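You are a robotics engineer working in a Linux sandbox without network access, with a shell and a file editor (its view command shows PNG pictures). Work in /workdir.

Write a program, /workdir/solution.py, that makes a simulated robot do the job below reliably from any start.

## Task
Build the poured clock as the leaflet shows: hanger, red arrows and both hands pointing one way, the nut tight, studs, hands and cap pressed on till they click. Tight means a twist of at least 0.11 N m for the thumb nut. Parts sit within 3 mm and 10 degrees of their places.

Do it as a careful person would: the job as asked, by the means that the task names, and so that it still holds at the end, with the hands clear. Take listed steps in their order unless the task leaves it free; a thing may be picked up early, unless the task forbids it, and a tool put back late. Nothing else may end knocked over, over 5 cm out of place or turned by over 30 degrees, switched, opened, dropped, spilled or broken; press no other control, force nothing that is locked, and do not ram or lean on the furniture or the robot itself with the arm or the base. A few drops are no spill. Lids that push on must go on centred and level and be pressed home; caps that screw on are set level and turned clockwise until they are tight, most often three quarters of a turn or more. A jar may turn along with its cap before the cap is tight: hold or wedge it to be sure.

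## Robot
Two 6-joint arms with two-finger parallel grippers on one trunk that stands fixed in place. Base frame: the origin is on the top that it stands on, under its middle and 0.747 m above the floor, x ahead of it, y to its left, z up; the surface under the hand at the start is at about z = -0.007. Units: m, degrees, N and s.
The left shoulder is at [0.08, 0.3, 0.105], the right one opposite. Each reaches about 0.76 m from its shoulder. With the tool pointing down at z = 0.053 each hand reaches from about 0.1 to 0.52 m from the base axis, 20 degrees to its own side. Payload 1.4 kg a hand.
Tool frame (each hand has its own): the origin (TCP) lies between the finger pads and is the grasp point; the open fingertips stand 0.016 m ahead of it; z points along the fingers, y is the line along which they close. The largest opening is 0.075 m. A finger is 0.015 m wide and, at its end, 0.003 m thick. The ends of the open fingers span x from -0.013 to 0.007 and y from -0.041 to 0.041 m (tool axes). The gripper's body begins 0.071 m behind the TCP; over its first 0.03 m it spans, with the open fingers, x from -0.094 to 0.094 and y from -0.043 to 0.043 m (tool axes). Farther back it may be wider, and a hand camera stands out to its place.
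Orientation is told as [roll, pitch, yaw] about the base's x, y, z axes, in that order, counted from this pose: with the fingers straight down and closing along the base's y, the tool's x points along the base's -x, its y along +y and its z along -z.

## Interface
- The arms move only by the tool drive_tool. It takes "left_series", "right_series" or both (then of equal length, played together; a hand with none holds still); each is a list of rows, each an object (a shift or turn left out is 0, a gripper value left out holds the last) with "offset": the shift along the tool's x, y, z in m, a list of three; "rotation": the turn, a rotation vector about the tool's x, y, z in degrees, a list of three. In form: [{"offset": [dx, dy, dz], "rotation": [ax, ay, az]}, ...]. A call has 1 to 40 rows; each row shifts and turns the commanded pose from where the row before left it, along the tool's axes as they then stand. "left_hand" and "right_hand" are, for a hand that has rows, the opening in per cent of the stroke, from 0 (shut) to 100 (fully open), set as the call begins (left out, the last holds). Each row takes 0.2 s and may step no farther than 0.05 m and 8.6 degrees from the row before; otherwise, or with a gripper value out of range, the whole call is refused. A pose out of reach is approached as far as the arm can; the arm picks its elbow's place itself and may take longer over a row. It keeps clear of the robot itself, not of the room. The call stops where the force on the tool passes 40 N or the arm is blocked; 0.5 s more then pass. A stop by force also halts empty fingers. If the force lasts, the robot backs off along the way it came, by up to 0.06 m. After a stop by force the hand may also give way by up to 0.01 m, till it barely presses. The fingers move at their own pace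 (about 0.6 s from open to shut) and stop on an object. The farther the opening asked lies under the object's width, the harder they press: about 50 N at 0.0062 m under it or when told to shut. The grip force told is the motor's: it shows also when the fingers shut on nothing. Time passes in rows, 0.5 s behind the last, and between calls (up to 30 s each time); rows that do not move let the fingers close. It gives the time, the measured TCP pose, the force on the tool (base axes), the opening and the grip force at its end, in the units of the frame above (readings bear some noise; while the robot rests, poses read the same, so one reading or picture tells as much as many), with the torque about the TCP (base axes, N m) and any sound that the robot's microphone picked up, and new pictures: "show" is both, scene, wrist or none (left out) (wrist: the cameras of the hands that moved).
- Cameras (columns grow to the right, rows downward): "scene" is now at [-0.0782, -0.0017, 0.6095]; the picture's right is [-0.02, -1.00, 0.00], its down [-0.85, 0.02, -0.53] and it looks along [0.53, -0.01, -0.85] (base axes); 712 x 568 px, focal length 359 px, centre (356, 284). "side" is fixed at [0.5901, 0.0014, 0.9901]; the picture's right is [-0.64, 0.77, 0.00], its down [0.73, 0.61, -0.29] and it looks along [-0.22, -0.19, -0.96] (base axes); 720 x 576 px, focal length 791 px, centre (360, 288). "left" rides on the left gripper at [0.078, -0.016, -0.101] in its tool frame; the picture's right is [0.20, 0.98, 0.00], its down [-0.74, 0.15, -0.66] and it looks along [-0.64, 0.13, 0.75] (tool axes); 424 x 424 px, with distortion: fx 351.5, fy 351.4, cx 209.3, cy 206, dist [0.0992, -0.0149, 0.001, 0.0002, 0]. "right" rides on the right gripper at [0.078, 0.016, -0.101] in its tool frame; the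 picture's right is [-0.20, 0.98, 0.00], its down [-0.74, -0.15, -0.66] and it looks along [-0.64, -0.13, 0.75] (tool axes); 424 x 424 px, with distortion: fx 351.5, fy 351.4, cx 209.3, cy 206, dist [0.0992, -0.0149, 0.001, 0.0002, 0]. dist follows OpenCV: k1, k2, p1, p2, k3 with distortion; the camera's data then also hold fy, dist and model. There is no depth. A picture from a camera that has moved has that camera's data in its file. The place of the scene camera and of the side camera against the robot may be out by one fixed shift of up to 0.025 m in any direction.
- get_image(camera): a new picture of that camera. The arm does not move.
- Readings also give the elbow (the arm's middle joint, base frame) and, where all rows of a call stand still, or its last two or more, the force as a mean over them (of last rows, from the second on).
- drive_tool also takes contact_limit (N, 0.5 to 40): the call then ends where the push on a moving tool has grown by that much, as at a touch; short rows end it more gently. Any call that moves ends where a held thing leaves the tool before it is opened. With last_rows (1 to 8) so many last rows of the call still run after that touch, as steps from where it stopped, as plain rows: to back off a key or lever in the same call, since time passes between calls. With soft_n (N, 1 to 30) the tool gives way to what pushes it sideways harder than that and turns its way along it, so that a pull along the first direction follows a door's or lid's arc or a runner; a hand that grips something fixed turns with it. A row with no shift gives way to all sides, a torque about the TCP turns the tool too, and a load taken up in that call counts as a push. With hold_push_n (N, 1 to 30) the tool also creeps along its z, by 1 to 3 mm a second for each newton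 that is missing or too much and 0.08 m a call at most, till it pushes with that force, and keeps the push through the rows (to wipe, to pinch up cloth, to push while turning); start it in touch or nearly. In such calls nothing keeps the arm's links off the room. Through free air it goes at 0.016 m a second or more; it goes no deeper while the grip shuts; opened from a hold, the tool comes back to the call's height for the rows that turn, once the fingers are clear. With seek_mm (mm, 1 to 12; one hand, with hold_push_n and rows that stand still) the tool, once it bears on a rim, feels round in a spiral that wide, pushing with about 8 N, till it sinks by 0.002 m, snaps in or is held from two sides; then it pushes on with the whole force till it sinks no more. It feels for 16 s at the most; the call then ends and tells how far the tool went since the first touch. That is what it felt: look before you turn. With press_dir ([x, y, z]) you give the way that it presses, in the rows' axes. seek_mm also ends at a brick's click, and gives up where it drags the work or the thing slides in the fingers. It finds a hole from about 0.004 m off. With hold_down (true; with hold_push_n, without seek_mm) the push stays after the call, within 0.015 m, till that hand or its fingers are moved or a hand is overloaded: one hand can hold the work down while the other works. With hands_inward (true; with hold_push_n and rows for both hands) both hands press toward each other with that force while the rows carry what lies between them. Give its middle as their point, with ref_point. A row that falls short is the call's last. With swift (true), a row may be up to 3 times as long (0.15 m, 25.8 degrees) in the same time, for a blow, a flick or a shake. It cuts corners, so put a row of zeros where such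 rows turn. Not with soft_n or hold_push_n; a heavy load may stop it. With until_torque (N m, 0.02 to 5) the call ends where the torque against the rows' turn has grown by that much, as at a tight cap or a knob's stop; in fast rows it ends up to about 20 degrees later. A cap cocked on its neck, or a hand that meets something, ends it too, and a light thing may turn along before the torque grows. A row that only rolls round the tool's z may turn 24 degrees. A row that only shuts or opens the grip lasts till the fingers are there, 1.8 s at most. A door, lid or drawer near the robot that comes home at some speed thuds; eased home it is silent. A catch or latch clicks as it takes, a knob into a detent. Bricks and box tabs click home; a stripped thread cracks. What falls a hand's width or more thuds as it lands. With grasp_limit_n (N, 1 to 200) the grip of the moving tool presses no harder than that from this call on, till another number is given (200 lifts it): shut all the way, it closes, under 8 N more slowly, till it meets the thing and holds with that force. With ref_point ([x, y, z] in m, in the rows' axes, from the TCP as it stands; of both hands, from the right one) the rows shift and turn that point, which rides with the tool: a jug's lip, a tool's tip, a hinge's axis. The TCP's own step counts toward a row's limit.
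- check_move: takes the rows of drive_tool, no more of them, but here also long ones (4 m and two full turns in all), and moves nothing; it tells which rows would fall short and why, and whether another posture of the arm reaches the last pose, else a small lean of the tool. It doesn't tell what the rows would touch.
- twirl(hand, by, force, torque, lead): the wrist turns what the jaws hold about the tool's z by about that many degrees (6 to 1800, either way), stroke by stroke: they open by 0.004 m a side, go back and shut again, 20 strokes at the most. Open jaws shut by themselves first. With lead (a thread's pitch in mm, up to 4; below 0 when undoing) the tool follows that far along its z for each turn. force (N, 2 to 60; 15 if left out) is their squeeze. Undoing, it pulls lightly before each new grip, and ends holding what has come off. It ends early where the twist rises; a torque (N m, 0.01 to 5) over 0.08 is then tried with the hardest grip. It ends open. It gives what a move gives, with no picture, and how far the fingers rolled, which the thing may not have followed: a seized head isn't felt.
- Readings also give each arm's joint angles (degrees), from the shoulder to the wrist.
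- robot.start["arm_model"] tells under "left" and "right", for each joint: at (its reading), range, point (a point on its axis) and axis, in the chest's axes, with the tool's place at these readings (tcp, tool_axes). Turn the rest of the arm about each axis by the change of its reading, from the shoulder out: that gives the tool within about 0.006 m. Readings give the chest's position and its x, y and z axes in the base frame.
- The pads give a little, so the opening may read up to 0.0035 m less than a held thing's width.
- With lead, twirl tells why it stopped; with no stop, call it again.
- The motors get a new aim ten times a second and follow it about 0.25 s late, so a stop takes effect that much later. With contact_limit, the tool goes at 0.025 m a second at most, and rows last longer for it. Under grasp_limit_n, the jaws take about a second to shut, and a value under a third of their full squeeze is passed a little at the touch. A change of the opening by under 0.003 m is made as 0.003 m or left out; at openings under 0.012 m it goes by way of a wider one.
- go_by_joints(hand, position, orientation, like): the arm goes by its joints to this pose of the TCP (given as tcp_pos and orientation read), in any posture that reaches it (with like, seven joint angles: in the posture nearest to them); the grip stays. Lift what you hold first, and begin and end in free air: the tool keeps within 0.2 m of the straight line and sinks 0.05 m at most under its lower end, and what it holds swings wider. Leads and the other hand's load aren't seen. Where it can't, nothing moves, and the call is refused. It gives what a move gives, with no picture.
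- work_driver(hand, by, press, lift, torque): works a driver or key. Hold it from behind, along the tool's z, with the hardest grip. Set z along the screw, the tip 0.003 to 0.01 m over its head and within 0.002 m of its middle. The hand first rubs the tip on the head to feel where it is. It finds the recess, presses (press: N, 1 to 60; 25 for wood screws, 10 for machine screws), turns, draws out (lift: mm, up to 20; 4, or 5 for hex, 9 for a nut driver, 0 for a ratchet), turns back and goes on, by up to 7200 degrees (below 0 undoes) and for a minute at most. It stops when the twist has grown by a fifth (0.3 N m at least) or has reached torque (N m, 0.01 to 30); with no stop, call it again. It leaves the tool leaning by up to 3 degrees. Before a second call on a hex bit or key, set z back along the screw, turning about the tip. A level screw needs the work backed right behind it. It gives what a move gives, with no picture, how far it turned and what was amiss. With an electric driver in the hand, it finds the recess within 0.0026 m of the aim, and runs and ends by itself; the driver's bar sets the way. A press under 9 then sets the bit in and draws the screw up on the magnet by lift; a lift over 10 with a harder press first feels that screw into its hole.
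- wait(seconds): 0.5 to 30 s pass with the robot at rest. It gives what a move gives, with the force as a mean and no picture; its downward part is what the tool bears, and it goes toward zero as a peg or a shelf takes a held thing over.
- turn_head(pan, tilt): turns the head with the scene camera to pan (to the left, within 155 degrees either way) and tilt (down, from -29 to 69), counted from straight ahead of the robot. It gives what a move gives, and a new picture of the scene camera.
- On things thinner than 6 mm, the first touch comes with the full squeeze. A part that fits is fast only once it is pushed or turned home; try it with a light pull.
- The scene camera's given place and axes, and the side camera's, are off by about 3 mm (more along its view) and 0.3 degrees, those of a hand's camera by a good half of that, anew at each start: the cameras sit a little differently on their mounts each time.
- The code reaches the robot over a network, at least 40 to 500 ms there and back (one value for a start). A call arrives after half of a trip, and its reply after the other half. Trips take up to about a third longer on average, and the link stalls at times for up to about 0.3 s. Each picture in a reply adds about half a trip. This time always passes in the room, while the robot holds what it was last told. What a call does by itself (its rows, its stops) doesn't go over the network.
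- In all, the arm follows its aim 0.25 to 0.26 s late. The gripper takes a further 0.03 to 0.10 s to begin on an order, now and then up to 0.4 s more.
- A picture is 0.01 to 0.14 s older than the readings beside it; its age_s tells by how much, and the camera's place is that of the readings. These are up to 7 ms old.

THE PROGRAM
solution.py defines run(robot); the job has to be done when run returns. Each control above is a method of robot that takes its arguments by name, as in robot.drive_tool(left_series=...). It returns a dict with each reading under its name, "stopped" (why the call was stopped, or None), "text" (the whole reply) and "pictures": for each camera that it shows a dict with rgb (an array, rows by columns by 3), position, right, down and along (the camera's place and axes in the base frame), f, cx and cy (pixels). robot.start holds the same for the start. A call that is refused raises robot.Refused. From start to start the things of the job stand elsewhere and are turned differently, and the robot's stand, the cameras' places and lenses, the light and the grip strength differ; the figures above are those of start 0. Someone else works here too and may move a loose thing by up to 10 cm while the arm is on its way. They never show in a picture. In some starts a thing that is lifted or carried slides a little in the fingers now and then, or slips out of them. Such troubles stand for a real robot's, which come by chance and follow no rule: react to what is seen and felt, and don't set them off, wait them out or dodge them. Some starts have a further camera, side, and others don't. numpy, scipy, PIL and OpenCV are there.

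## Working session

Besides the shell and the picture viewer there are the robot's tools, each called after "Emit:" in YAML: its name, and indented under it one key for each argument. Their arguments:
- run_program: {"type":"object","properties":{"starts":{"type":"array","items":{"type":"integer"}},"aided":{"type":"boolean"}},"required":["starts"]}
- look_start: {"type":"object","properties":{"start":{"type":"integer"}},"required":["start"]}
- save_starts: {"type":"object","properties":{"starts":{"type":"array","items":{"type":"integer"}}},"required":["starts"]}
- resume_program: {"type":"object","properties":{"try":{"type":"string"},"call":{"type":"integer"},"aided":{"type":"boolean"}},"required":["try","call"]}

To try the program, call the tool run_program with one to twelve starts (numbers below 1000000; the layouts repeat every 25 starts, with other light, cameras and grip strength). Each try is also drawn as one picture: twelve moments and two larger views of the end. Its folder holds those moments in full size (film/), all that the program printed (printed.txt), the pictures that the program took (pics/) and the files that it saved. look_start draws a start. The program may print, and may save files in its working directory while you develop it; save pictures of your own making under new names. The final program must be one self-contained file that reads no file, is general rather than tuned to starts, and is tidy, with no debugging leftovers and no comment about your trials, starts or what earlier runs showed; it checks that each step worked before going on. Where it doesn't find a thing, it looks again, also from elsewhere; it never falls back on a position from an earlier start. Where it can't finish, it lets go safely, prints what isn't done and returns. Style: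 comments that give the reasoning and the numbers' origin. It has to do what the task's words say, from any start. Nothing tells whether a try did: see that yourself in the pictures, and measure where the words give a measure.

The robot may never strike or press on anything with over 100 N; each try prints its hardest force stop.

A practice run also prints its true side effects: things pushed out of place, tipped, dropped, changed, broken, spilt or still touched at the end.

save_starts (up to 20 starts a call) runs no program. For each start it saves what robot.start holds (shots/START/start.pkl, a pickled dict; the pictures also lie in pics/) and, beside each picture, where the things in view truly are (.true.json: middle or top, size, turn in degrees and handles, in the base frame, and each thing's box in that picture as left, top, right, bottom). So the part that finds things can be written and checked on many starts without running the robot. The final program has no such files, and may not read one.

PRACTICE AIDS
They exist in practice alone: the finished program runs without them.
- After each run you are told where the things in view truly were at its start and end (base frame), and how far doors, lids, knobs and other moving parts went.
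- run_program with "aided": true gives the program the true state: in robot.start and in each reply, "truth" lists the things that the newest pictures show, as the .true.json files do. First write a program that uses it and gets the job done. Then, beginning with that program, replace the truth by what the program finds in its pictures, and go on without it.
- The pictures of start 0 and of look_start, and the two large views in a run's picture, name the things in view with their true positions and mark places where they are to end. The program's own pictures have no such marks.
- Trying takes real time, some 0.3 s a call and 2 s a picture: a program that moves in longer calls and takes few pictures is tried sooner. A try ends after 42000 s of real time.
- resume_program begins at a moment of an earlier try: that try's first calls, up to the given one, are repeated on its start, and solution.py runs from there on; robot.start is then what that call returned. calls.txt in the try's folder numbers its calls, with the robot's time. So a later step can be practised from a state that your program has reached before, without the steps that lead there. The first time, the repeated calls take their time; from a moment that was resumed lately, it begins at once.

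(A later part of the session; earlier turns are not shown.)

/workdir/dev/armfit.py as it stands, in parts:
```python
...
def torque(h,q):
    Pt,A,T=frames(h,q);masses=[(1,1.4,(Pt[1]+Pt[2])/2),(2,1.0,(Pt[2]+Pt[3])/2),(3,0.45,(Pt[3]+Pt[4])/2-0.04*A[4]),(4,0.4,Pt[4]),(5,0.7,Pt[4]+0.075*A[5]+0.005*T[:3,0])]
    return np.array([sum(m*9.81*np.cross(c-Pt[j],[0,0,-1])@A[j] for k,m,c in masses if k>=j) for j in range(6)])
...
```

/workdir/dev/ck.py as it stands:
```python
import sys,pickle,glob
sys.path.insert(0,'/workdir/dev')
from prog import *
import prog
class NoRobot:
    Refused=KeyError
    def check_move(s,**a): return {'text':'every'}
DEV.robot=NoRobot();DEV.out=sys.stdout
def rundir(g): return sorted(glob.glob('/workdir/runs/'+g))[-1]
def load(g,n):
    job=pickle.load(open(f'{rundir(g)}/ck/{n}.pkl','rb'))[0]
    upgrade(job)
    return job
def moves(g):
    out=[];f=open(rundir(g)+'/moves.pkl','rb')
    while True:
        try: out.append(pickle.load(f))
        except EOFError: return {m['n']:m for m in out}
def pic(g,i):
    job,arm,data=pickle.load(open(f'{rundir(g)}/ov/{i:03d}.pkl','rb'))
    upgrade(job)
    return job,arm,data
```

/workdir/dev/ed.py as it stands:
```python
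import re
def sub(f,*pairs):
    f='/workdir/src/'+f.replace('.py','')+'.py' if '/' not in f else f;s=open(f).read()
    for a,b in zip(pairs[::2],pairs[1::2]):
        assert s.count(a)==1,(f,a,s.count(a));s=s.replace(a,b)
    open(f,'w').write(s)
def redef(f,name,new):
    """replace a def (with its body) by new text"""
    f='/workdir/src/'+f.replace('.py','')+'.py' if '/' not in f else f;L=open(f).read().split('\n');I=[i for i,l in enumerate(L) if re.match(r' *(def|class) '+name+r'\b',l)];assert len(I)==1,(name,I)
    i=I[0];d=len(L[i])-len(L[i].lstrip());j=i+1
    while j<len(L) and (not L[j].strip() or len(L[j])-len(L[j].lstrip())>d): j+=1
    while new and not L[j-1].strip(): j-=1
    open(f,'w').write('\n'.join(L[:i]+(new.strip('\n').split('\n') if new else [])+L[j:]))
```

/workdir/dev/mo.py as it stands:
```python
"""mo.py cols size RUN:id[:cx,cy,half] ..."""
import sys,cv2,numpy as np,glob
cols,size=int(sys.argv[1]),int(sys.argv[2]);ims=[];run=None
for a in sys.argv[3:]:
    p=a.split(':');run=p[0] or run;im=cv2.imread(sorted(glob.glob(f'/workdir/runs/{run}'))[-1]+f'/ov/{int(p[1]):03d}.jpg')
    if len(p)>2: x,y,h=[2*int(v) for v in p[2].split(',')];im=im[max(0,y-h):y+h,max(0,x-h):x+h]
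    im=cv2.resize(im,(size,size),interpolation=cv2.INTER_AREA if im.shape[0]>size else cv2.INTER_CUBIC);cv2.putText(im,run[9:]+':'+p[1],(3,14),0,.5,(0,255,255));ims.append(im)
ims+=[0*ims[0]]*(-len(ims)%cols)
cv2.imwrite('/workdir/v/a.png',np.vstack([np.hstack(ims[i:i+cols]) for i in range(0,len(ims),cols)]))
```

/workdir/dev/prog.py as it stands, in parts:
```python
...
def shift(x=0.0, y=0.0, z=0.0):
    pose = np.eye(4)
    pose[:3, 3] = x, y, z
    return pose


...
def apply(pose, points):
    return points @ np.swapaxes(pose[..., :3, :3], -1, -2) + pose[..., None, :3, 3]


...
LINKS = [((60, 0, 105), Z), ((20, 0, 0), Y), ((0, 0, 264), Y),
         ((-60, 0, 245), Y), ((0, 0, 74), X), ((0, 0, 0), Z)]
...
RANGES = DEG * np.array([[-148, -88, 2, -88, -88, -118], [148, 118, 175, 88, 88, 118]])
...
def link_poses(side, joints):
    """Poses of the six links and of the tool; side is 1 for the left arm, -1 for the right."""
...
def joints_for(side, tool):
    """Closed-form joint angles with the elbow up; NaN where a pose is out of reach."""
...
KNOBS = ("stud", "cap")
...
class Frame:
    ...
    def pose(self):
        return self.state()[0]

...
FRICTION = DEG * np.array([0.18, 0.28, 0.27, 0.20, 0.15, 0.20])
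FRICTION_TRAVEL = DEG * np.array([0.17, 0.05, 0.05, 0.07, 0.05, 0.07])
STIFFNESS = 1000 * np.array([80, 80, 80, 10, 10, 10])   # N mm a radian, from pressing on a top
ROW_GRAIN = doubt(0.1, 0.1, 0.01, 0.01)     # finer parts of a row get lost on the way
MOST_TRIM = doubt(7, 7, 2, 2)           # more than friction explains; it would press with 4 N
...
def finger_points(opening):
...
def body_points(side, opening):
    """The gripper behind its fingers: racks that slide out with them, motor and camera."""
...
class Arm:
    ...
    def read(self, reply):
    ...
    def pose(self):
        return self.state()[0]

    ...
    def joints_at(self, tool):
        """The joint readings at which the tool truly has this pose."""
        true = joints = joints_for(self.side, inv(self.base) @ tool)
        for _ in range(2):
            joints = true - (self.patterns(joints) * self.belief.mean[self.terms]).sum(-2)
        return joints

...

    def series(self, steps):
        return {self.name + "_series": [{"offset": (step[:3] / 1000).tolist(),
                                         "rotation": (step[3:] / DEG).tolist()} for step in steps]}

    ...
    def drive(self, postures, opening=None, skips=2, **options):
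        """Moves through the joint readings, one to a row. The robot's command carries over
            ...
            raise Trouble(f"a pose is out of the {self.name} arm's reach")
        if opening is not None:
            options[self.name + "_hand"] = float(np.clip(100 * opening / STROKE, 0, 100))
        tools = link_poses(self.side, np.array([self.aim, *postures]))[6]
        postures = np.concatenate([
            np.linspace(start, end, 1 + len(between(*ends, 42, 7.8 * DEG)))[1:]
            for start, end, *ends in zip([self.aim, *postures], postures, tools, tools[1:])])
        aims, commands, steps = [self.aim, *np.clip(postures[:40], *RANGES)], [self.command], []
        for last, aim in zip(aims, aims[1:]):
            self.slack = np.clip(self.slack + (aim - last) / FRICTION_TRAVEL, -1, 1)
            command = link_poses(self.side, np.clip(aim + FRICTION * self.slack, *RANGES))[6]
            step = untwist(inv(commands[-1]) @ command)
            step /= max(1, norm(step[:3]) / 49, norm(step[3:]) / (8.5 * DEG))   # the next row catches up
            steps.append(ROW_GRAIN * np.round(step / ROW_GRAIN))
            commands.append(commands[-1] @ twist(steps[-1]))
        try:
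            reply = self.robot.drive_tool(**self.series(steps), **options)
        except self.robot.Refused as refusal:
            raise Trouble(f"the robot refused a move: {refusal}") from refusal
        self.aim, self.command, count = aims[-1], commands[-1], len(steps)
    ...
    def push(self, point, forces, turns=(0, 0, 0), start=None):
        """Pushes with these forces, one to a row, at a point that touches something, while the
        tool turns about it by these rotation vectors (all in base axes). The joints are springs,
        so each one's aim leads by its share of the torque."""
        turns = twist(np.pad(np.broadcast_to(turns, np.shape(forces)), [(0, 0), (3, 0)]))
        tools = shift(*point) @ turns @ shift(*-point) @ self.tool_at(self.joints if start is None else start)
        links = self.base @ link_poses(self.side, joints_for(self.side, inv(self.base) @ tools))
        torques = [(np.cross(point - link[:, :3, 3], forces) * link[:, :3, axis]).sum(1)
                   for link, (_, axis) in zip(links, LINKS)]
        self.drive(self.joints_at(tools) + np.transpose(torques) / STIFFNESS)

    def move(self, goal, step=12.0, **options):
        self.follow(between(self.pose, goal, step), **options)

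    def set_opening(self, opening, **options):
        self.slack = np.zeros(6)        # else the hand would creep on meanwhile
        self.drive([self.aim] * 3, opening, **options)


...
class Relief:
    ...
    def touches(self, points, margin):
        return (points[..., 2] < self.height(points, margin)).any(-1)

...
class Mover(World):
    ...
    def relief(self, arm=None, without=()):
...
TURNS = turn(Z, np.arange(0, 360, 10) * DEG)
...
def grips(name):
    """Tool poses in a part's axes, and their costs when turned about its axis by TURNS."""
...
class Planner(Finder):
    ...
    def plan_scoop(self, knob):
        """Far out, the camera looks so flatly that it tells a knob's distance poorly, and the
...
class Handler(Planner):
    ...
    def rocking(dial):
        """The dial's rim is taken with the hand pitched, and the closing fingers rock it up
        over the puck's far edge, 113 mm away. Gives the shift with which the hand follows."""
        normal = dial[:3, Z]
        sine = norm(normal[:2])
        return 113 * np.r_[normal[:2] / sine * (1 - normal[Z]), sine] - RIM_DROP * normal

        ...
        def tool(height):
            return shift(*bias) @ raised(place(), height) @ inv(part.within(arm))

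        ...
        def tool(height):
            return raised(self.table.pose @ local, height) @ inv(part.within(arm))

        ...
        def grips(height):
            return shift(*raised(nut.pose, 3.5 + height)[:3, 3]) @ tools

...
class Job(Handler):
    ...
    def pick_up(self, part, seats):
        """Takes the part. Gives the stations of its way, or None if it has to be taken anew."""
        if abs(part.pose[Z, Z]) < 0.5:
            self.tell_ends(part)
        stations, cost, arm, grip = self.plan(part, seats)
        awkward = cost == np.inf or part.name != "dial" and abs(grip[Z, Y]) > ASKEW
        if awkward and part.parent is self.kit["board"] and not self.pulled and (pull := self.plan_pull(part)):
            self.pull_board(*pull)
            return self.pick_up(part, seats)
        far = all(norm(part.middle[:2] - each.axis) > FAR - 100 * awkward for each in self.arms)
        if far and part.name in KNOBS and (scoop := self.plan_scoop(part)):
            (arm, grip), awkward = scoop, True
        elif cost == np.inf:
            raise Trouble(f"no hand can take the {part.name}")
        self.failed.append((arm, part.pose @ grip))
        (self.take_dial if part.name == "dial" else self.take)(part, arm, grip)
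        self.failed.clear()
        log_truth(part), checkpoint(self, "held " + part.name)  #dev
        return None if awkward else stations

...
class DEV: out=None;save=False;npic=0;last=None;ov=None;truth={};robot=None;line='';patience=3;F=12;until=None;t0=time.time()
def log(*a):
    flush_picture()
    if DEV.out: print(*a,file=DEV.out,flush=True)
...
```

View /workdir/v/b.png

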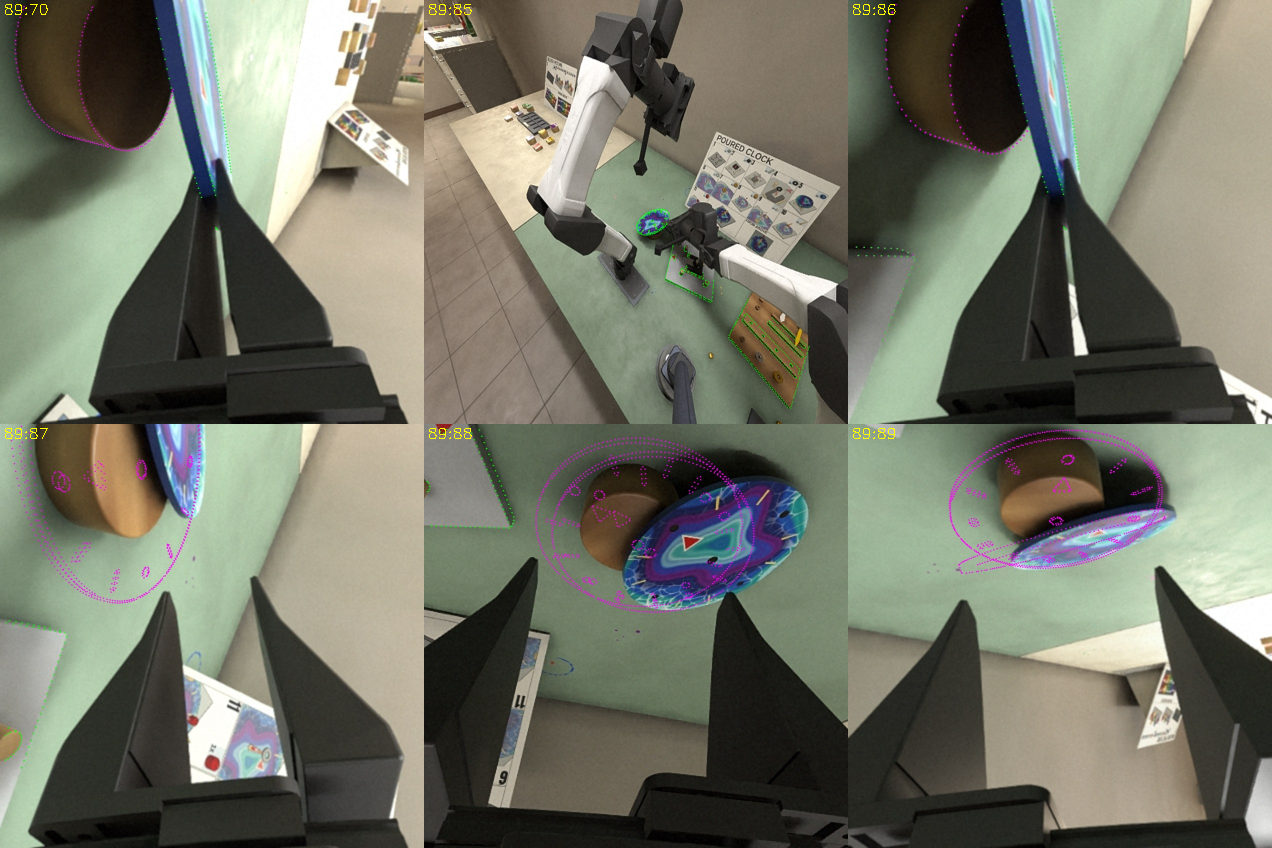

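```bash
cd /workdir/dev; head -30 t_spin.py; sed -n '/    def put/,/self.settle/p' ../src/j_handling.py; ./E <<'X'
from ck import *
M=moves('074_start89')
print(M[229].keys())
for n in sorted(M):
    if 197<=n<=238:
        m=M[n]; print(n,{k:(np.round(np.degrees(v),1) if k in('aim','joints') else None) for k,v in m.items() if k in('aim','joints')})
X
ls *.py | tr '\n' ' '; grep -l -i "puck" *.py
```

```text
from off import *
for n in range(25):
    j=world(n)
    if not j.kit['dial'].parent: print(n,'-');continue
    j.note_puck()
    for name in list(SEATS)[:3]:
        p=j.kit[name];s=j.seats(p)[0];p.put(s.parent,s.local,doubt())
    dial=j.kit['dial'];seat=j.seats(dial)[0];tools,own=grips('dial')
    first,last=(np.array([j.station_costs(a,j.relief(a,[dial]),dial,st,tools).min(-1) for a in j.arms]) for st in (j.station_of(dial),seat))
    c=[(np.roll(first,-k,-1)+last+own).min() for k in range(-18,18)]
    s=''.join('.' if v>99 else '0123456789abcdefghijklmnopqrstuvwxyz'[min(35,int(v))] for v in c);print(f'{n:2d}',s[:18],s[18],s[19:])
    def put(self, arm, station, local):
        part = arm.held
        if not station:
            self.lay_aside(arm)
            raise Trouble(f"the {part.name} suits no place as it was held")
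        if part.name == "dial" and not station.is_seat:
            local = shift(*self.rocking(local)) @ local

        def place():
            return station.parent.pose @ local

        self.travel(arm, self.above(arm, raised(place(), station.top + 6) @ inv(part.within(arm)), 14))
        self.expect(arm, *[] if station.parent is self.table else [station.parent.root])
        arm.clicked = False
        if station.parent is self.table and part.name != "dial":
            self.set_down(arm, local)
        else:
            self.lower(arm, station, place)
        if station.is_seat and part.name in PRESSED:
            self.press(arm)
        self.let_go(arm, station)

    def let_go(self, arm, station):
        part, arm.held = arm.held, None
        part.hand_over(station.parent)
        if part.name != "dial":
            arm.set_opening(gap_for(part.name) + 2)
            self.rise(arm, station.top, 28)
        else:
            if station.is_seat:
                arm.set_opening(29)     # the lower finger just clears the holder's posts
            else:
                half, start = shift(*self.rocking(part.pose) / -2), arm.pose
                arm.move(half @ start, 8, free=False)
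                arm.move(half @ half @ start, 8, free=False, opening=14)
                arm.set_opening(gap_for("dial"))
            self.back_out(arm)
            self.rise(arm, 0, 50)
        self.settle(part, station, arm)
dict_keys(['n', 'rows', 'side', 'aim', 'slack', 'cmd', 'q', 'F', 'T', 'trim', 't', 'stopped'])
197 {'aim': array([ 52.7,  63.1,  54. ,  14.5, -48.8,  43.4])}
199 {'aim': array([ 52.9,  61.7,  51.6,  17.9, -48.9,  43.7])}
200 {'aim': array([ 53.4,  60.7,  48.4,  21.7, -48.6,  44.1])}
201 {'aim': array([ 53.4,  60.7,  48.4,  21.7, -48.6,  44.1])}
202 {'aim': array([ 53.3,  60.6,  43.3,  26.9, -48.7,  44.2])}
205 {'aim': array([64.3, 33. , 92.6, -5.2, -4.7, 73.1])}
208 {'aim': array([64.3, 34.3, 93.8, -8.3, -4.8, 73.1])}
211 {'aim': array([64.2, 34.5, 93.7, -8.1, -5. , 73.1])}
214 {'aim': array([64.2, 34.7, 93.7, -8. , -5.1, 73.1])}
217 {'aim': array([64.2, 34.8, 93.7, -7.9, -5. , 73.1])}
220 {'aim': array([64.1, 34.9, 93.6, -7.8, -5.1, 73.1])}
223 {'aim': array([64.1, 35.4, 94.1, -8.7, -5.2, 73.1])}
226 {'aim': array([64.1, 35.6, 94.2, -9.1, -5.2, 73.1])}
229 {'aim': array([ 63.9,  37.3,  97.3, -14. ,  -5.5,  72.9])}
230 {'aim': array([ 63.6,  39.5, 100.3, -19.1,  -5.7,  72.8])}
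231 {'aim': array([ 63.6,  39.5, 100.3, -19.1,  -5.7,  72.8])}
232 {'aim': array([ 63.2,  33.2, 111.3, -25.5,  -6.3,  72.6])}
235 {'aim': array([ 63.1,  26.9, 106.4, -15.3,  -6.3,  72.8])}
238 {'aim': array([  0., -26.,  72.,  78.,   0.,   0.])}
armfit.py avg_side.py bc.py bs.py bs2.py build.py cam.py ck.py clr.py colors.py dialba.py e.py ed.py far.py final_v1.py final_v2.py fing.py fingba.py fingba2.py geo.py geoba.py gr.py hooks.py k1.py k2.py k3.py k4.py kd.py ke.py ki.py kin.py lay.py lf.py lint.py live.py m1.py m10.py m11.py m12.py m2.py m3.py m4.py m5.py m6.py m7.py m8.py m9.py mo.py mont.py mv.py mv2.py off.py old_handling.py ov.py ov2.py p_j4.py prog.py r1.py r2.py rl.py runs.py s4.py s5.py step.py step2.py step3.py t1.py t_ba.py t_cls.py t_cm.py t_dial.py t_gam.py t_gold.py t_head.py t_id.py t_id2.py t_ly.py t_map.py t_map2.py t_plan.py t_self.py t_self2.py t_shaft.py t_spin.py t_steel.py te.py truth.py vs.py z1.py z2.py z3.py final_v1.py
final_v2.py
lf.py
live.py
m3.py
off.py
old_handling.py
prog.py
t_dial.py
t_ly.py
t_map.py
t_map2.py
t_plan.py
t_spin.py
```

```bash
cd /workdir/dev; ./E <<'X'
from ck import *
np.set_printoptions(linewidth=200,suppress=True)
M=moves('074_start89')
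for n in sorted(M):
    if 193<=n<=245:
        m=M[n]; print(n,m['rows'],'t %.1f'%m['t'],'aim-q',np.degrees(m['aim']-m['q']).round(1),'F',m['F'],'T',m['T'])
X
sed -n '199,206p;229,231p' ../runs/074_start89/calls.txt | cut -c1-330; for r in 058_start23 062_start44 073_start25 062_start36; do echo $r; grep -A7 -m1 "op 1[34].* 18.666" ../runs/$r/log.txt | grep "  c" | cut -c1-100;  grep -B1 -A1 "op 1[34].* 18.666" ../runs/$r/log.txt | sed -n 5,7p| cut -c1-100; done
```

```text
193 23 t 313.7 aim-q [-0.3  0.3 -0.3  0.4 -0.2 -0.4] F [-1.7, -1.6, -0.1] T [0.04, -0.03, 0.01]
195 2 t 315.8 aim-q [ 0.  -0.  -0.   0.   0.2 -0.1] F [-2.1, -1.1, -0.2] T [0.0, -0.02, -0.03]
197 4 t 318.1 aim-q [ 0.1  0.1 -0.2  0.2  0.5 -0. ] F [-2.1, -2.1, 0.0] T [0.03, 0.02, 0.03]
199 4 t 320.4 aim-q [ 0.2 -0.6  0.2 -0.3  0.3  0. ] F [0.8, -1.0, -0.9] T [0.02, -0.02, 0.02]
200 4 t 322.1 aim-q [ 0.  -0.7  0.6 -0.   0.4 -0.4] F [0.2, 1.4, -0.8] T [0.05, 0.04, -0.02]
201 3 t 323.6 aim-q [ 0.1 -0.7  0.4  0.2  0.4 -0.2] F [1.8, 1.8, -0.5] T [0.0, 0.05, -0.04]
202 5 t 325.6 aim-q [ 0.1 -0.4 -0.8 -0.   0.  -0.1] F [0.4, -1.1, -2.7] T [0.0, -0.02, 0.0]
205 8 t 331.7 aim-q [ 0.  -0.7 -0.3 -1.   0.2  0.1] F [1.6, 1.6, -1.0] T [-0.09, 0.02, 0.05]
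208 2 t 335.4 aim-q [-0.1  0.5 -0.  -0.  -0.3 -0.1] F [1.2, 0.3, 0.2] T [-0.05, 0.04, -0.01]
211 2 t 339.2 aim-q [-0.1  0.5 -0.2  0.2 -0.3 -0. ] F [-1.6, -1.4, -0.2] T [-0.06, 0.02, 0.0]
214 2 t 343.0 aim-q [-0.   0.5 -0.1  0.2 -0.3  0.1] F [0.0, -1.0, -0.6] T [-0.01, -0.01, 0.04]
217 2 t 346.8 aim-q [-0.1  0.6 -0.2  0.2 -0.4  0. ] F [-1.3, -2.3, -2.4] T [-0.01, -0.03, 0.0]
220 2 t 350.5 aim-q [-0.1  0.7 -0.3  0.5 -0.4  0. ] F [-1.1, -0.2, -0.2] T [-0.07, -0.01, 0.04]
223 5 t 354.9 aim-q [ 0.   0.6 -0.5  0.3 -0.2  0.1] F [-1.5, -1.6, 0.8] T [-0.03, 0.02, -0.02]
226 3 t 358.8 aim-q [ 0.   0.4  0.2 -0.4 -0.2  0.1] F [0.1, 0.4, 0.7] T [-0.07, 0.01, -0.01]
229 5 t 363.1 aim-q [-0.1  0.9  0.8  1.2 -0.2 -0.1] F [0.3, 0.9, 0.6] T [0.04, -0.01, -0.05]
230 7 t 365.4 aim-q [0.1 0.4 0.4 1.2 0.1 0. ] F [-2.1, -3.0, 0.5] T [0.05, -0.05, -0.03]
231 3 t 366.9 aim-q [-0.   0.5  0.3  1.2 -0.1  0.1] F [0.0, -0.5, 0.5] T [-0.04, -0.02, -0.02]
232 8 t 369.3 aim-q [-0.1 -0.   0.8  0.6 -0.4 -0.2] F [1.1, 1.1, -1.4] T [-0.01, 0.03, -0.01]
235 8 t 372.5 aim-q [ 0.1  0.5 -0.2  1.7 -0.2 -0.3] F [0.2, -0.1, 0.2] T [0.0, 0.0, -0.05]
238 21 t 378.9 aim-q [ 5.6  2.6 -4.1  2.4  5.1  1.5] F [-0.4, 2.4, -2.2] T [-0.04, -0.05, -0.01]
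240 9 t 382.1 aim-q [ 0.2  0.7 -0.  -0.6  0.1  0.2] F [-0.7, 0.5, -0.1] T [0.0, -0.02, -0.02]
243 7 t 385.9 aim-q [-0.7 -0.3  0.2  0.  -0.5 -0.4] F [-0.5, -1.1, -2.8] T [-0.02, -0.03, 0.04]
245 21 t 391.4 aim-q [-0.2  2.1 -1.7  2.1 -0.4  0. ] F [-1.0, -0.2, 0.8] T [-0.02, 0.03, 0.01]
199 320.4 s drive_tool
200 322.1 s drive_tool
201 323.6 s drive_tool
202 325.6 s drive_tool
203 327.9 s turn_head
204 328.7 s get_image
205 331.7 s drive_tool
206 333.1 s turn_head
229 363.1 s drive_tool
230 365.4 s drive_tool
231 366.9 s drive_tool
058_start23
  c262 l 4r at [356.7 207.8  61.8] lag [ 1.1 -0.9  3.2] F [-0.  0. -0.] op 13.7 {'left_hand': 18.666
  c263 l 4r at [361.2 206.6  85.2] lag [ 1.8 -0.9  5. ] F [-0. -0. -2.] op 4.5 {'grasp_limit_n': 200
  c264 l 3r at [361.1 206.4  85.1] lag [ 1.  -0.8  2.6] F [-1.  0.  0.] op 4.5 {'grasp_limit_n': 200
  c267 l 5r at [358.9 206.  105. ] lag [ 2.6 -1.5  9.4] F [-0.  0. -1.] op 4.5   
  c281 l 3r at [418.5 258.9  63.7] lag [-1.1  3.  -9.3] F [-0. -1.  1.] op 4.5   
  c282 l 4r at [420.  262.1  44.3] lag [-2.6  1.4 -4.2] F [ 1.  0. -0.] op 14.3 {'left_hand': 18.666
  c283 l 3r at [419.3 261.9  44.3] lag [-0.7  0.6 -1.3] F [-2. -1.  1.] op 32.5 {'left_hand': 42.666
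062_start44
  c281 r 6r at [266.6 240.3  47.8] lag [ -3.9  -3.5 -12.9] F [0. 0. 0.] op 14.2 {'right_hand': 18.66
  c282 r 3r at [266.1 239.9  46.6] lag [-2.9 -1.9 -7.8] F [ 1. -1.  0.] op 32.3 {'right_hand': 42.66
  c283 r 8r at [243.5 215.6  53.8] lag [-3.  -3.9 -6. ] F [1. 1. 0.] op 32.2   
  c286 r 8r at [246.3 218.1 117.9] lag [-1.9 -1.2 -5.7] F [-1.  0. -1.] op 32.2   
073_start25
  c173 r 3r at [194.5 100.9  48. ] lag [-1.   1.5  3.6] F [ 1. -1. -2.] op 13.9 {'right_hand': 18.66
  c174 r 3r at [194.8 102.4  62.2] lag [-0.9  1.5  3.7] F [ 0.  0. -1.] op 4.3 {'grasp_limit_n': 200
  c175 r 3r at [195.5 102.2  62.2] lag [-1.1  0.3  0.8] F [-0.  1.  0.] op 4.3 {'grasp_limit_n': 200
  c178 r 5r at [197.   99.6  82.1] lag [-0.6  3.   9.4] F [-0.  1. -2.] op 4.3   
  c198 r 3r at [218.5 102.9  53. ] lag [-1.9 -2.5 -6.2] F [ 0. -0. -0.] op 4.3   
  c199 r 4r at [217.7 101.4  38.2] lag [-0.6 -1.9 -2.2] F [ 1. -0.  0.] op 14.2 {'right_hand': 18.66
  c200 r 3r at [217.3 101.7  38.8] lag [-0.4 -0.5 -0. ] F [-0. -1. -2.] op 32.2 {'right_hand': 42.66
062_start36
  c228 r 3r at [271.5 248.7  49.9] lag [0.5 2.2 9.1] F [-0. -1. -1.] op 13.7 {'right_hand': 18.66666
  c229 r 3r at [272.9 251.4  67.5] lag [0.  0.5 6.6] F [ 1. -0. -2.] op 4.6 {'grasp_limit_n': 200, '
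  c230 r 3r at [271.5 252.   67.3] lag [-0.5 -0.4  2.8] F [ 1.  0. -1.] op 4.6 {'grasp_limit_n': 200
  c233 r 5r at [270.7 250.6  83.1] lag [ 0.5  2.8 16. ] F [ 0. -0. -1.] op 4.6   
  c254 r 4r at [332.1 245.1  75.3] lag [  0.3  -5.5 -14.5] F [2. 2. 1.] op 4.6   
  c255 r 6r at [333.6 239.1  49.3] lag [  0.9  -3.7 -10.7] F [0. 1. 0.] op 14.4 {'right_hand': 18.66
  c256 r 3r at [333.1 239.6  49. ] lag [-0.1 -2.8 -5.9] F [-0. -0.  0.] op 31.5 {'right_hand': 42.66
```

```bash
cd /workdir/dev; ./E <<'X'
from ck import *
np.set_printoptions(linewidth=200,suppress=True,precision=1)
j=load('074_start60',565)
p=[s for s in j.studs if s not in j.done][0]
a=j.arms[1]
tools,own=grips('stud')
T=p.pose@TURNS[:,None]@tools
T=T.reshape(-1,4,4); T=T[(T[:,Z,Z]<-0.5)&(abs(T[:,Z,Y])<0.1)]
rel=j.relief(a,[p])
print(j.table.pose[2,3],p.pose)
for t in T:
    q=a.joints_at(t); f=apply(t,finger_points(23)); b=apply(t,body_points(-1,23))
    print(t[:3,2].round(2),np.degrees(q),'low',f[:,2].min().round(1),'fing',rel.touches(f,0),'body',rel.touches(b,1),'wall',j.walls.touches(b,1),j.walls.touches(f,0))
print(j.plan_scoop(p))
X
./E mo.py 2 424 074_start60:196 :197
```

```text
-0.27600552175691817 [[   0.     0.6   -0.8  596.2]
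 [   0.    -0.8   -0.6 -136.5]
 [  -1.     0.    -0.     5.8]
 [   0.     0.     0.     1. ]]
[ 0.7  0.5 -0.5] [  8.1  38.7 121.5 -38.1 -22.9 167.4] low -17.2 fing True body True wall False False
[ 0.7  0.5 -0.6] [  8.4  36.6 119.5 -29.9 -21.7 166.1] low -11.5 fing True body True wall False False
[ 0.6  0.4 -0.6] [  8.7  35.  117.  -21.8 -20.4 164.9] low -5.7 fing True body True wall False False
[ 0.6  0.4 -0.7] [  8.8  34.4 115.5 -17.8 -19.7 164.4] low -2.9 fing True body True wall False False
[ 0.6  0.4 -0.7] [  9.   33.9 114.  -13.8 -18.9 163.9] low -2.4 fing True body True wall False False
[ 0.6  0.4 -0.7] [  9.2  33.6 112.3  -9.9 -18.2 163.5] low -2.3 fing True body True wall False False
[ 0.6  0.4 -0.7] [  9.4  33.4 110.5  -5.9 -17.5 163.1] low -2.2 fing True body True wall False False
[ 0.5  0.4 -0.8] [  9.6  33.4 108.6  -2.  -16.7 162.8] low -2.1 fing True body True wall False False
[ 0.5  0.3 -0.8] [  9.8  33.4 106.6   1.8 -16.  162.4] low -1.9 fing True body True wall False False
[ 0.5  0.3 -0.8] [ 10.   33.6 104.4   5.7 -15.2 162.2] low -1.8 fing True body True wall False False
[ 0.5  0.3 -0.8] [ 10.3  33.9 102.2   9.5 -14.4 161.9] low -1.6 fing True body True wall False False
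[ 0.4  0.3 -0.8] [ 10.5  34.3  99.8  13.3 -13.6 161.7] low -1.5 fing True body True wall False False
[ 0.4  0.3 -0.9] [ 10.7  34.9  97.4  17.1 -12.8 161.5] low -1.3 fing True body True wall False False
[ 0.4  0.3 -0.9] [ 10.9  35.6  94.8  20.9 -12.  161.4] low -1.1 fing True body False wall False False
[ 0.4  0.2 -0.9] [ 11.2  36.4  92.1  24.7 -11.3 161.3] low -0.8 fing True body False wall False False
[ 0.6  0.4 -0.7] [  8.8  33.7 115.4 -17.  -19.7 164.4] low 1.6 fing False body True wall False False
[ 0.6  0.4 -0.7] [  9.1  33.1 113.  -11.  -18.6 163.7] low 2.0 fing False body True wall False False
[ 0.6  0.4 -0.7] [  9.4  32.8 110.3  -5.1 -17.5 163.1] low 2.0 fing False body True wall False False
[ 0.5  0.3 -0.8] [  9.7  32.8 107.3   0.7 -16.3 162.6] low 2.1 fing False body True wall False False
[ 0.5  0.3 -0.8] [ 10.   33.1 104.1   6.4 -15.2 162.2] low 2.2 fing False body True wall False False
[ 0.5  0.3 -0.8] [ 10.4  33.7 100.7  12.1 -14.  161.8] low 2.2 fing False body True wall False False
[ 0.4  0.3 -0.9] [ 10.7  34.6  97.   17.8 -12.8 161.5] low 2.3 fing False body True wall False False
[ 0.4  0.2 -0.9] [ 11.1  35.7  93.1  23.4 -11.6 161.3] low 2.3 fing False body False wall False False
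[ 0.3  0.2 -0.9] [ 11.9  39.4  82.8  36.6  -8.9 161.1] low 2.4 fing False body False wall False False
[ 0.1  0.1 -1. ] [ 13.2  47.6  64.2  56.3  -5.2 161.4] low 2.5 fing False body True wall False False
[ 0.  0. -1.] [ 14.4  63.1  32.8  81.6  -1.7 162.3] low 2.6 fing False body True wall False False
[-0.1 -0.1 -1. ] [15.7  nan  nan  nan  nan  nan] low 2.5 fing True body True wall False False
[-0.3 -0.2 -0.9] [16.6  nan  nan  nan  nan  nan] low 2.4 fing True body True wall False False
[-0.4 -0.3 -0.9] [17.5  nan  nan  nan  nan  nan] low 2.3 fing True body True wall False False
[-0.5 -0.3 -0.8] [18.2  nan  nan  nan  nan  nan] low 2.1 fing True body True wall False False
[-0.6 -0.4 -0.7] [18.4  nan  nan  nan  nan  nan] low 2.0 fing True body True wall False False
[-0.6 -0.4 -0.7] [18.6  nan  nan  nan  nan  nan] low 2.0 fing True body True wall False False
[-0.6 -0.4 -0.7] [18.8  nan  nan  nan  nan  nan] low 1.9 fing True body True wall False False
[-0.6 -0.4 -0.6] [18.9  nan  nan  nan  nan  nan] low 1.8 fing True body True wall False False
[-0.7 -0.5 -0.6] [19.1  nan  nan  nan  nan  nan] low 1.7 fing True body True wall False False
[-0.7 -0.5 -0.5] [19.3  nan  nan  nan  nan  nan] low 1.6 fing True body True wall False False
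[-0.7 -0.5 -0.5] [19.4  nan  nan  nan  nan  nan] low 1.6 fing True body True wall False False
[ 0.6  0.4 -0.6] [ 11.8  34.7  97.2  -2.5 -18.  -12.5] low -2.2 fing True body True wall False False
[ 0.7  0.5 -0.6] [ 11.3  33.6 102.1 -10.3 -19.4 -11.7] low -2.4 fing True body True wall False False
[ 0.7  0.5 -0.5] [ 10.8  33.1 106.6 -18.2 -20.6 -10.7] low -2.5 fing True body True wall False False
[ 0.6  0.4 -0.7] [ 12.   34.9  94.3   2.1 -17.4 -12.9] low 1.9 fing False body True wall False False
[ 0.6  0.4 -0.7] [ 12.4  36.3  90.1   7.9 -16.4 -13.5] low 2.0 fing False body True wall False False
[ 0.6  0.4 -0.7] [ 12.7  37.9  85.6  13.7 -15.3 -13.9] low 2.0 fing False body True wall False False
[ 0.5  0.3 -0.8] [ 13.1  39.8  80.8  19.5 -14.3 -14.3] low 2.1 fing False body True wall False False
[ 0.5  0.3 -0.8] [ 13.5  42.1  75.6  25.4 -13.3 -14.6] low 2.2 fing False body True wall False False
[ 0.5  0.3 -0.8] [ 13.8  44.6  69.9  31.4 -12.2 -14.9] low 2.2 fing False body True wall False False
[ 0.4  0.3 -0.9] [ 14.2  47.6  63.6  37.6 -11.2 -15.1] low 2.3 fing True body True wall False False
[ 0.4  0.2 -0.9] [ 14.5  51.1  56.4  44.1 -10.2 -15.2] low 2.3 fing True body True wall False False
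[ 0.3  0.2 -0.9] [ 15.3  63.7  31.1  63.5  -7.8 -15.4] low 2.4 fing True body True wall False False
[ 0.1  0.1 -1. ] [16.3  nan  nan  nan  nan  nan] low 2.5 fing True body True wall False False
[ 0.  0. -1.] [17.2  nan  nan  nan  nan  nan] low 2.6 fing True body True wall False False
[-0.1 -0.1 -1. ] [18.1  nan  nan  nan  nan  nan] low 2.5 fing True body True wall False False
[-0.3 -0.2 -0.9] [18.8  nan  nan  nan  nan  nan] low 2.4 fing True body True wall False False
[-0.4 -0.3 -0.9] [19.3  nan  nan  nan  nan  nan] low 2.3 fing True body True wall False False
[-0.5 -0.3 -0.8] [19.7  nan  nan  nan  nan  nan] low 2.1 fing True body True wall False False
[-0.6 -0.4 -0.7] [19.8  nan  nan  nan  nan  nan] low 2.0 fing True body True wall False False
[-0.6 -0.4 -0.7] [19.9  nan  nan  nan  nan  nan] low 2.0 fing True body True wall False False
[-0.6 -0.4 -0.7] [20. nan nan nan nan nan] low 1.6 fing True body True wall True False
[-0.6 -0.4 -0.6] [20.1  nan  nan  nan  nan  nan] low -2.7 fing True body True wall True False
[-0.7 -0.5 -0.6] [20.2  nan  nan  nan  nan  nan] low -7.0 fing True body True wall True False
[-0.7 -0.5 -0.5] [20.2  nan  nan  nan  nan  nan] low -11.2 fing True body True wall True False
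[-0.7 -0.5 -0.5] [20.3  nan  nan  nan  nan  nan] low -15.5 fing True body True wall True False
plan scoop 0.0 48.0 -1.5 2.0
(<prog.Arm object at 0x7f5ee7ea2210>, array([[  0.7,  -0. ,   0.7, -10.2],
       [  0.2,  -0.9,  -0.3,   1.4],
       [  0.6,   0.3,  -0.7,  13. ],
       [  0. ,   0. ,   0. ,   1. ]]))
```

View /workdir/v/a.png

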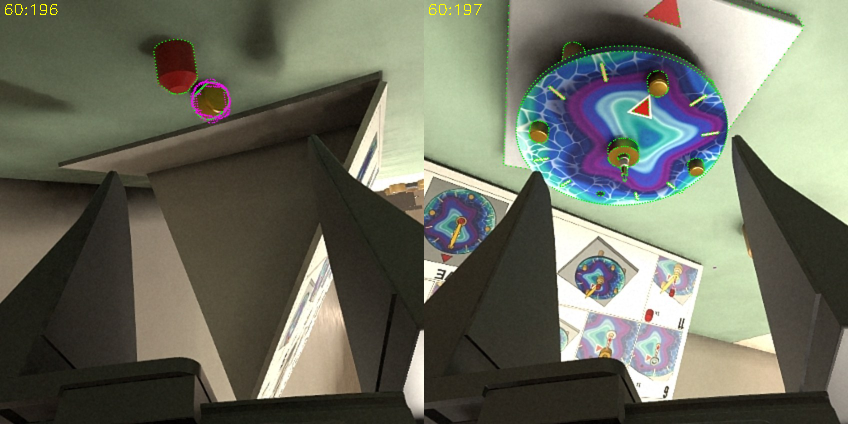

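```bash
cd /workdir/dev; ./E <<'X'
from ed import *
sub('k_job','''        if far and part.name in KNOBS and (scoop := self.plan_scoop(part)):''','''        if part.name in KNOBS and (far or cost == np.inf) and (scoop := self.plan_scoop(part)):''')
sub('j_handling','''                half, start = shift(*self.rocking(part.pose) / -2), arm.pose
                arm.move(half @ start, 8, free=False)
                arm.move(half @ half @ start, 8, free=False, opening=14)
''','''                # The soft wrist gives way first, so the dial is level before it can slide off.
                arm.move(shift(*-self.rocking(part.pose)) @ arm.pose, 8, free=False)
                arm.set_opening(13)
''')
sub('e_arm','''        links = self.base @ link_poses(self.side, joints_for(self.side, inv(self.base) @ tools))
        torques = [(np.cross(point - link[:, :3, 3], forces) * link[:, :3, axis]).sum(1)
                   for link, (_, axis) in zip(links, LINKS)]
        self.drive(self.joints_at(tools) + np.transpose(torques) / STIFFNESS)
''','''        postures = joints_for(self.side, inv(self.base) @ tools)
        self.drive(self.joints_at(tools) + self.lead(postures, inv(tools) @ [*point, 1], forces))
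''','''        tool turns about it by these rotation vectors (all in base axes). The joints are springs,
        so each one's aim leads by its share of the torque."""''','''        tool turns about it by these rotation vectors (all in base axes)."""''',
'''    def series(self, steps):''','''    def lead(self, postures, points, forces):
        """The joints are springs: their aims lead by this much to put out forces (base axes)
        at points of the tool."""
        links = self.base @ link_poses(self.side, postures)
        points = (links[6] @ points[..., None])[:, :3, 0]
        return np.transpose([(np.cross(points - link[:, :3, 3], forces) * link[:, :3, axis]).sum(1)
                             for link, (_, axis) in zip(links, LINKS)]) / STIFFNESS

    def series(self, steps):''',
'''        for last, aim in zip(aims, aims[1:]):
            self.slack = np.clip(self.slack + (aim - last) / FRICTION_TRAVEL, -1, 1)
            command = link_poses(self.side, np.clip(aim + FRICTION * self.slack, *RANGES))[6]
''','''        weight = DIAL_WEIGHT if self.held and self.held.name == "dial" else 0
        leads = self.lead(postures[:40], np.array([0, 0, 68, 1]), [0, 0, weight])
        for last, aim, lead in zip(aims, aims[1:], leads):
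            self.slack = np.clip(self.slack + (aim - last) / FRICTION_TRAVEL, -1, 1)
            command = link_poses(self.side, np.clip(aim + lead + FRICTION * self.slack, *RANGES))[6]
''','''ROW_GRAIN =''','''DIAL_WEIGHT = 1.0                       # N, from the arm's sag; the other parts hardly count
ROW_GRAIN =''')
X
./E <<'X'
from ck import *
import re,io
np.set_printoptions(linewidth=200,suppress=True,precision=2)
DEV.out=io.StringIO()
for f in sorted(glob.glob('/workdir/runs/07*/log.txt')):
    run=f.split('/')[-2]; t=open(f).read()
    for m in re.finditer(r'== held dial call (\d+)',t):
        job=load(run,int(m[1])); a=job.kit['dial'].parent
        M=moves(run); n=max(k for k in M if k<=int(m[1])); mv=M[n]
        links=link_poses(a.side,mv['q'][None]); p=(links[6]@[0,0,68,1])[:,:3]
        lead=np.array([(np.cross(p-l[:,:3,3],[0,0,1])*l[:,:3,ax]).sum() for l,(_,ax) in zip(links,LINKS)])/STIFFNESS
        dz=lambda d:(link_poses(a.side,mv['q']+d)[6]-links[6][0])[2,3]
        print(run,'sag/N %.1f'%dz(lead),'lag %.1f'%dz(mv['aim']-mv['q']), np.degrees(lead),np.degrees(mv['aim']-mv['q']))
X
cd ../runs; grep -B16 -A1 -m1 TROUBLE 074_start39/log.txt | cut -c1-170
```

```text
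070_start42 sag/N 4.2 lag 2.0 [ 0.   -0.13 -0.16  0.   -1.19  0.23] [-0.07  0.39 -0.29  0.25 -0.84 -0.14]
070_start71 sag/N 9.3 lag 5.4 [ 0.   -0.26 -0.34 -1.43 -0.23 -0.21] [-0.15 -0.02 -0.26 -0.89 -0.16 -0.28]
070_start77 sag/N 5.4 lag 3.7 [ 0.   -0.28 -0.22 -0.68 -0.77  0.24] [ 0.19 -0.32 -0.18 -0.13 -0.41 -0.1 ]
070_start90 sag/N 4.9 lag 2.1 [ 0.   -0.21 -0.16 -0.03 -1.19  0.23] [ 0.08  0.23 -0.43 -0.37 -0.55  0.27]
070_start91 sag/N 5.2 lag 2.9 [ 0.   -0.23 -0.24 -0.62  0.86 -0.22] [-0.03 -0.06 -0.31 -0.07  0.42 -0.03]
072_start38 sag/N 8.7 lag 6.1 [ 0.   -0.25 -0.34 -1.35 -0.34 -0.21] [ 0.18 -0.11 -0.22 -1.16  0.08  0.05]
072_start38 sag/N 4.7 lag 0.7 [ 0.   -0.21 -0.18 -0.22 -1.11  0.23] [ 0.16  0.16  0.26 -1.59 -0.58  0.58]
073_start107 sag/N 8.5 lag 8.9 [ 0.   -0.42 -0.27 -0.73 -0.79  0.22] [-0.04 -0.65 -0.16 -0.48 -0.4  -0.01]
073_start116 sag/N 5.3 lag 2.9 [ 0.   -0.24 -0.25 -0.69  0.8  -0.22] [-0.3  -0.23 -0.15 -0.29 -0.01 -0.56]
073_start25 sag/N 11.4 lag 6.6 [ 0.   -0.33 -0.32 -1.68  0.07 -0.24] [ 0.43 -0.51 -0.26 -0.27  0.36 -0.09]
073_start25 sag/N 10.6 lag 5.3 [ 0.   -0.33 -0.34 -1.5   0.22  0.22] [ 0.1  -0.11 -0.52 -0.14  0.04  0.32]
073_start29 sag/N 4.9 lag 3.1 [ 0.   -0.17 -0.1   0.42 -1.23  0.24] [ 0.07 -0.62  0.18 -0.54 -0.33  0.94]
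073_start53 sag/N 4.4 lag 3.1 [ 0.   -0.17 -0.21 -0.58  0.89 -0.23] [-0.12  0.   -0.32 -0.22  0.62 -0.14]
073_start56 sag/N 5.6 lag 3.2 [ 0.   -0.23 -0.13  0.31  1.25 -0.24] [ 0.04 -0.44  0.02  0.11  0.22 -0.11]
073_start84 sag/N 14.5 lag 13.0 [ 0.   -0.49 -0.36 -1.54 -0.21 -0.23] [ 0.08 -0.63 -0.15 -1.25 -0.03 -0.04]
074_start1007 sag/N 8.4 lag 8.5 [ 0.   -0.42 -0.27 -0.73 -0.79  0.22] [-0.03 -0.29 -0.94  0.15 -0.17 -0.03]
074_start107 sag/N 8.5 lag 6.0 [ 0.   -0.42 -0.27 -0.73 -0.79  0.22] [-0.03 -1.24  1.49 -1.52 -0.18  0.2 ]
074_start120 sag/N 9.1 lag 7.7 [ 0.   -0.27 -0.33 -1.42  0.3  -0.23] [ 0.08 -0.66 -0.55  0.02  0.13  0.14]
074_start39 sag/N 10.8 lag 9.3 [ 0.   -0.48 -0.31 -1.05 -0.55  0.21] [ 0.19 -1.14  0.92 -1.22 -0.11  0.09]
074_start39 sag/N 10.0 lag 14.5 [ 0.   -0.48 -0.3  -0.93 -0.52  0.24] [ 0.14 -1.45  0.32 -0.23 -0.08 -0.03]
074_start41 sag/N 11.8 lag 8.2 [ 0.   -0.46 -0.34 -1.33 -0.37  0.23] [ 0.12 -0.17 -0.75 -0.32 -0.05 -0.05]
074_start41 sag/N 12.6 lag 11.0 [ 0.   -0.47 -0.35 -1.4  -0.27  0.21] [ 0.2  -0.99  0.3  -0.99  0.4   0.05]
074_start60 sag/N 15.6 lag 9.2 [ 0.   -0.5  -0.37 -1.7  -0.05 -0.24] [-0.16 -0.4   0.17 -1.52  0.12  0.07]
074_start65 sag/N 4.3 lag 2.5 [ 0.   -0.18 -0.21 -0.63  0.83 -0.23] [ 0.27  0.01 -0.55  0.49  0.54  0.46]
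074_start89 sag/N 8.9 lag 8.5 [ 0.   -0.44 -0.27 -0.75 -0.75  0.22] [ 0.09 -0.39 -0.76 -0.    0.03 -0.13]
== put stud call 617 real 1327s cpu 67s
plan hour hand right lean 28 way 0 tip 0 cost 3.5 pick 0.4 1 stations
  c618 r 12r at [ 479.5 -184.4   62.4] lag [-2.6 -1.1 -2.4] F [2. 0. 0.] op 34.4 {'right_hand': 45.333333333333336}  
   p220:  boar(141 0.87 0.9 m0.6) hour(110 0.92 0.6 m1.9) hold(64 0.95 0.3 m1.6) dial(59 0.98 0.6 m0.4) cap(19 1.00 0.3 m1.5)
  c620 r 3r at [ 479.6 -184.2   41. ] lag [-2.2 -1.1 -6. ] F [1. 0. 1.] op 26.3 {'right_hand': 34.666666666666664}  
   p221:  boar(148 0.85 0.9 m1.1) hour(111 0.96 0.5 m1.3) minu(72 0.86 0.9 m2.1) dial(54 0.98 0.6 m0.7) hold(52 0.90 0.3 m0.5) hold(52 0.96 0.3 m1.1) thum!(22 0.64 0.1 m0
  c622 r 3r at [ 482.9 -184.1   29.9] lag [-5.8 -1.2 -5.4] F [-3. -1.  0.] op 26.3   
   p222:  boar(132 0.86 0.9 m1.7) minu(113 0.97 0.9 m1.2) hour!(105 0.28 0.1 m0.1) hour!(102 0.29 0.1 m1.5) hold(42 0.90 0.3 m1.7) dial(44 0.98 0.5 m0.3) move(17 0.82 0.5
   miss [-3.17  0.43 -0.38]
  c624 r 2r at [ 476.6 -185.3   25.4] lag [-2.4 -0.4 -1.5] F [-1. -0. -0.] op 26.3   
   p223:  boar(137 0.83 0.9 m1.3) minu(128 0.93 0.9 m0.7) hour!(98 0.17 0.1 m0.2) hour!(94 0.38 0.1 m2.7) hold(49 0.94 0.5 m0.7) dial(45 0.98 0.5 m0.2) cap(21 1.00 0.1 m0
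   miss [1.41 1.32 3.05]
  c626 r 2r at [ 478.1 -184.4   28.8] lag [-0.5 -0.6  1.3] F [ 1.  0. -2.] op 26.3   
   p224:  boar(134 0.82 0.9 m0.7) minu(118 0.93 0.8 m0.5) hour!(102 0.23 0.1 m0.1) hour!(104 0.28 0.1 m1.6) hold(51 0.96 0.4 m1.1) dial(48 0.96 0.4 m0.5) cap(20 1.00 0.2 
   miss [0.18 0.29 0.28]
  c628 r 3r at [ 479.1 -184.    28. ] lag [-1.8 -0.5  0.3] F [ 0. -0. -0.] op 0.0 {'grasp_limit_n': 200, 'right_hand': 0.0}  
TROUBLE the fingers did not close on the hour hand
== trouble call 628 real 1338s cpu 69s
```

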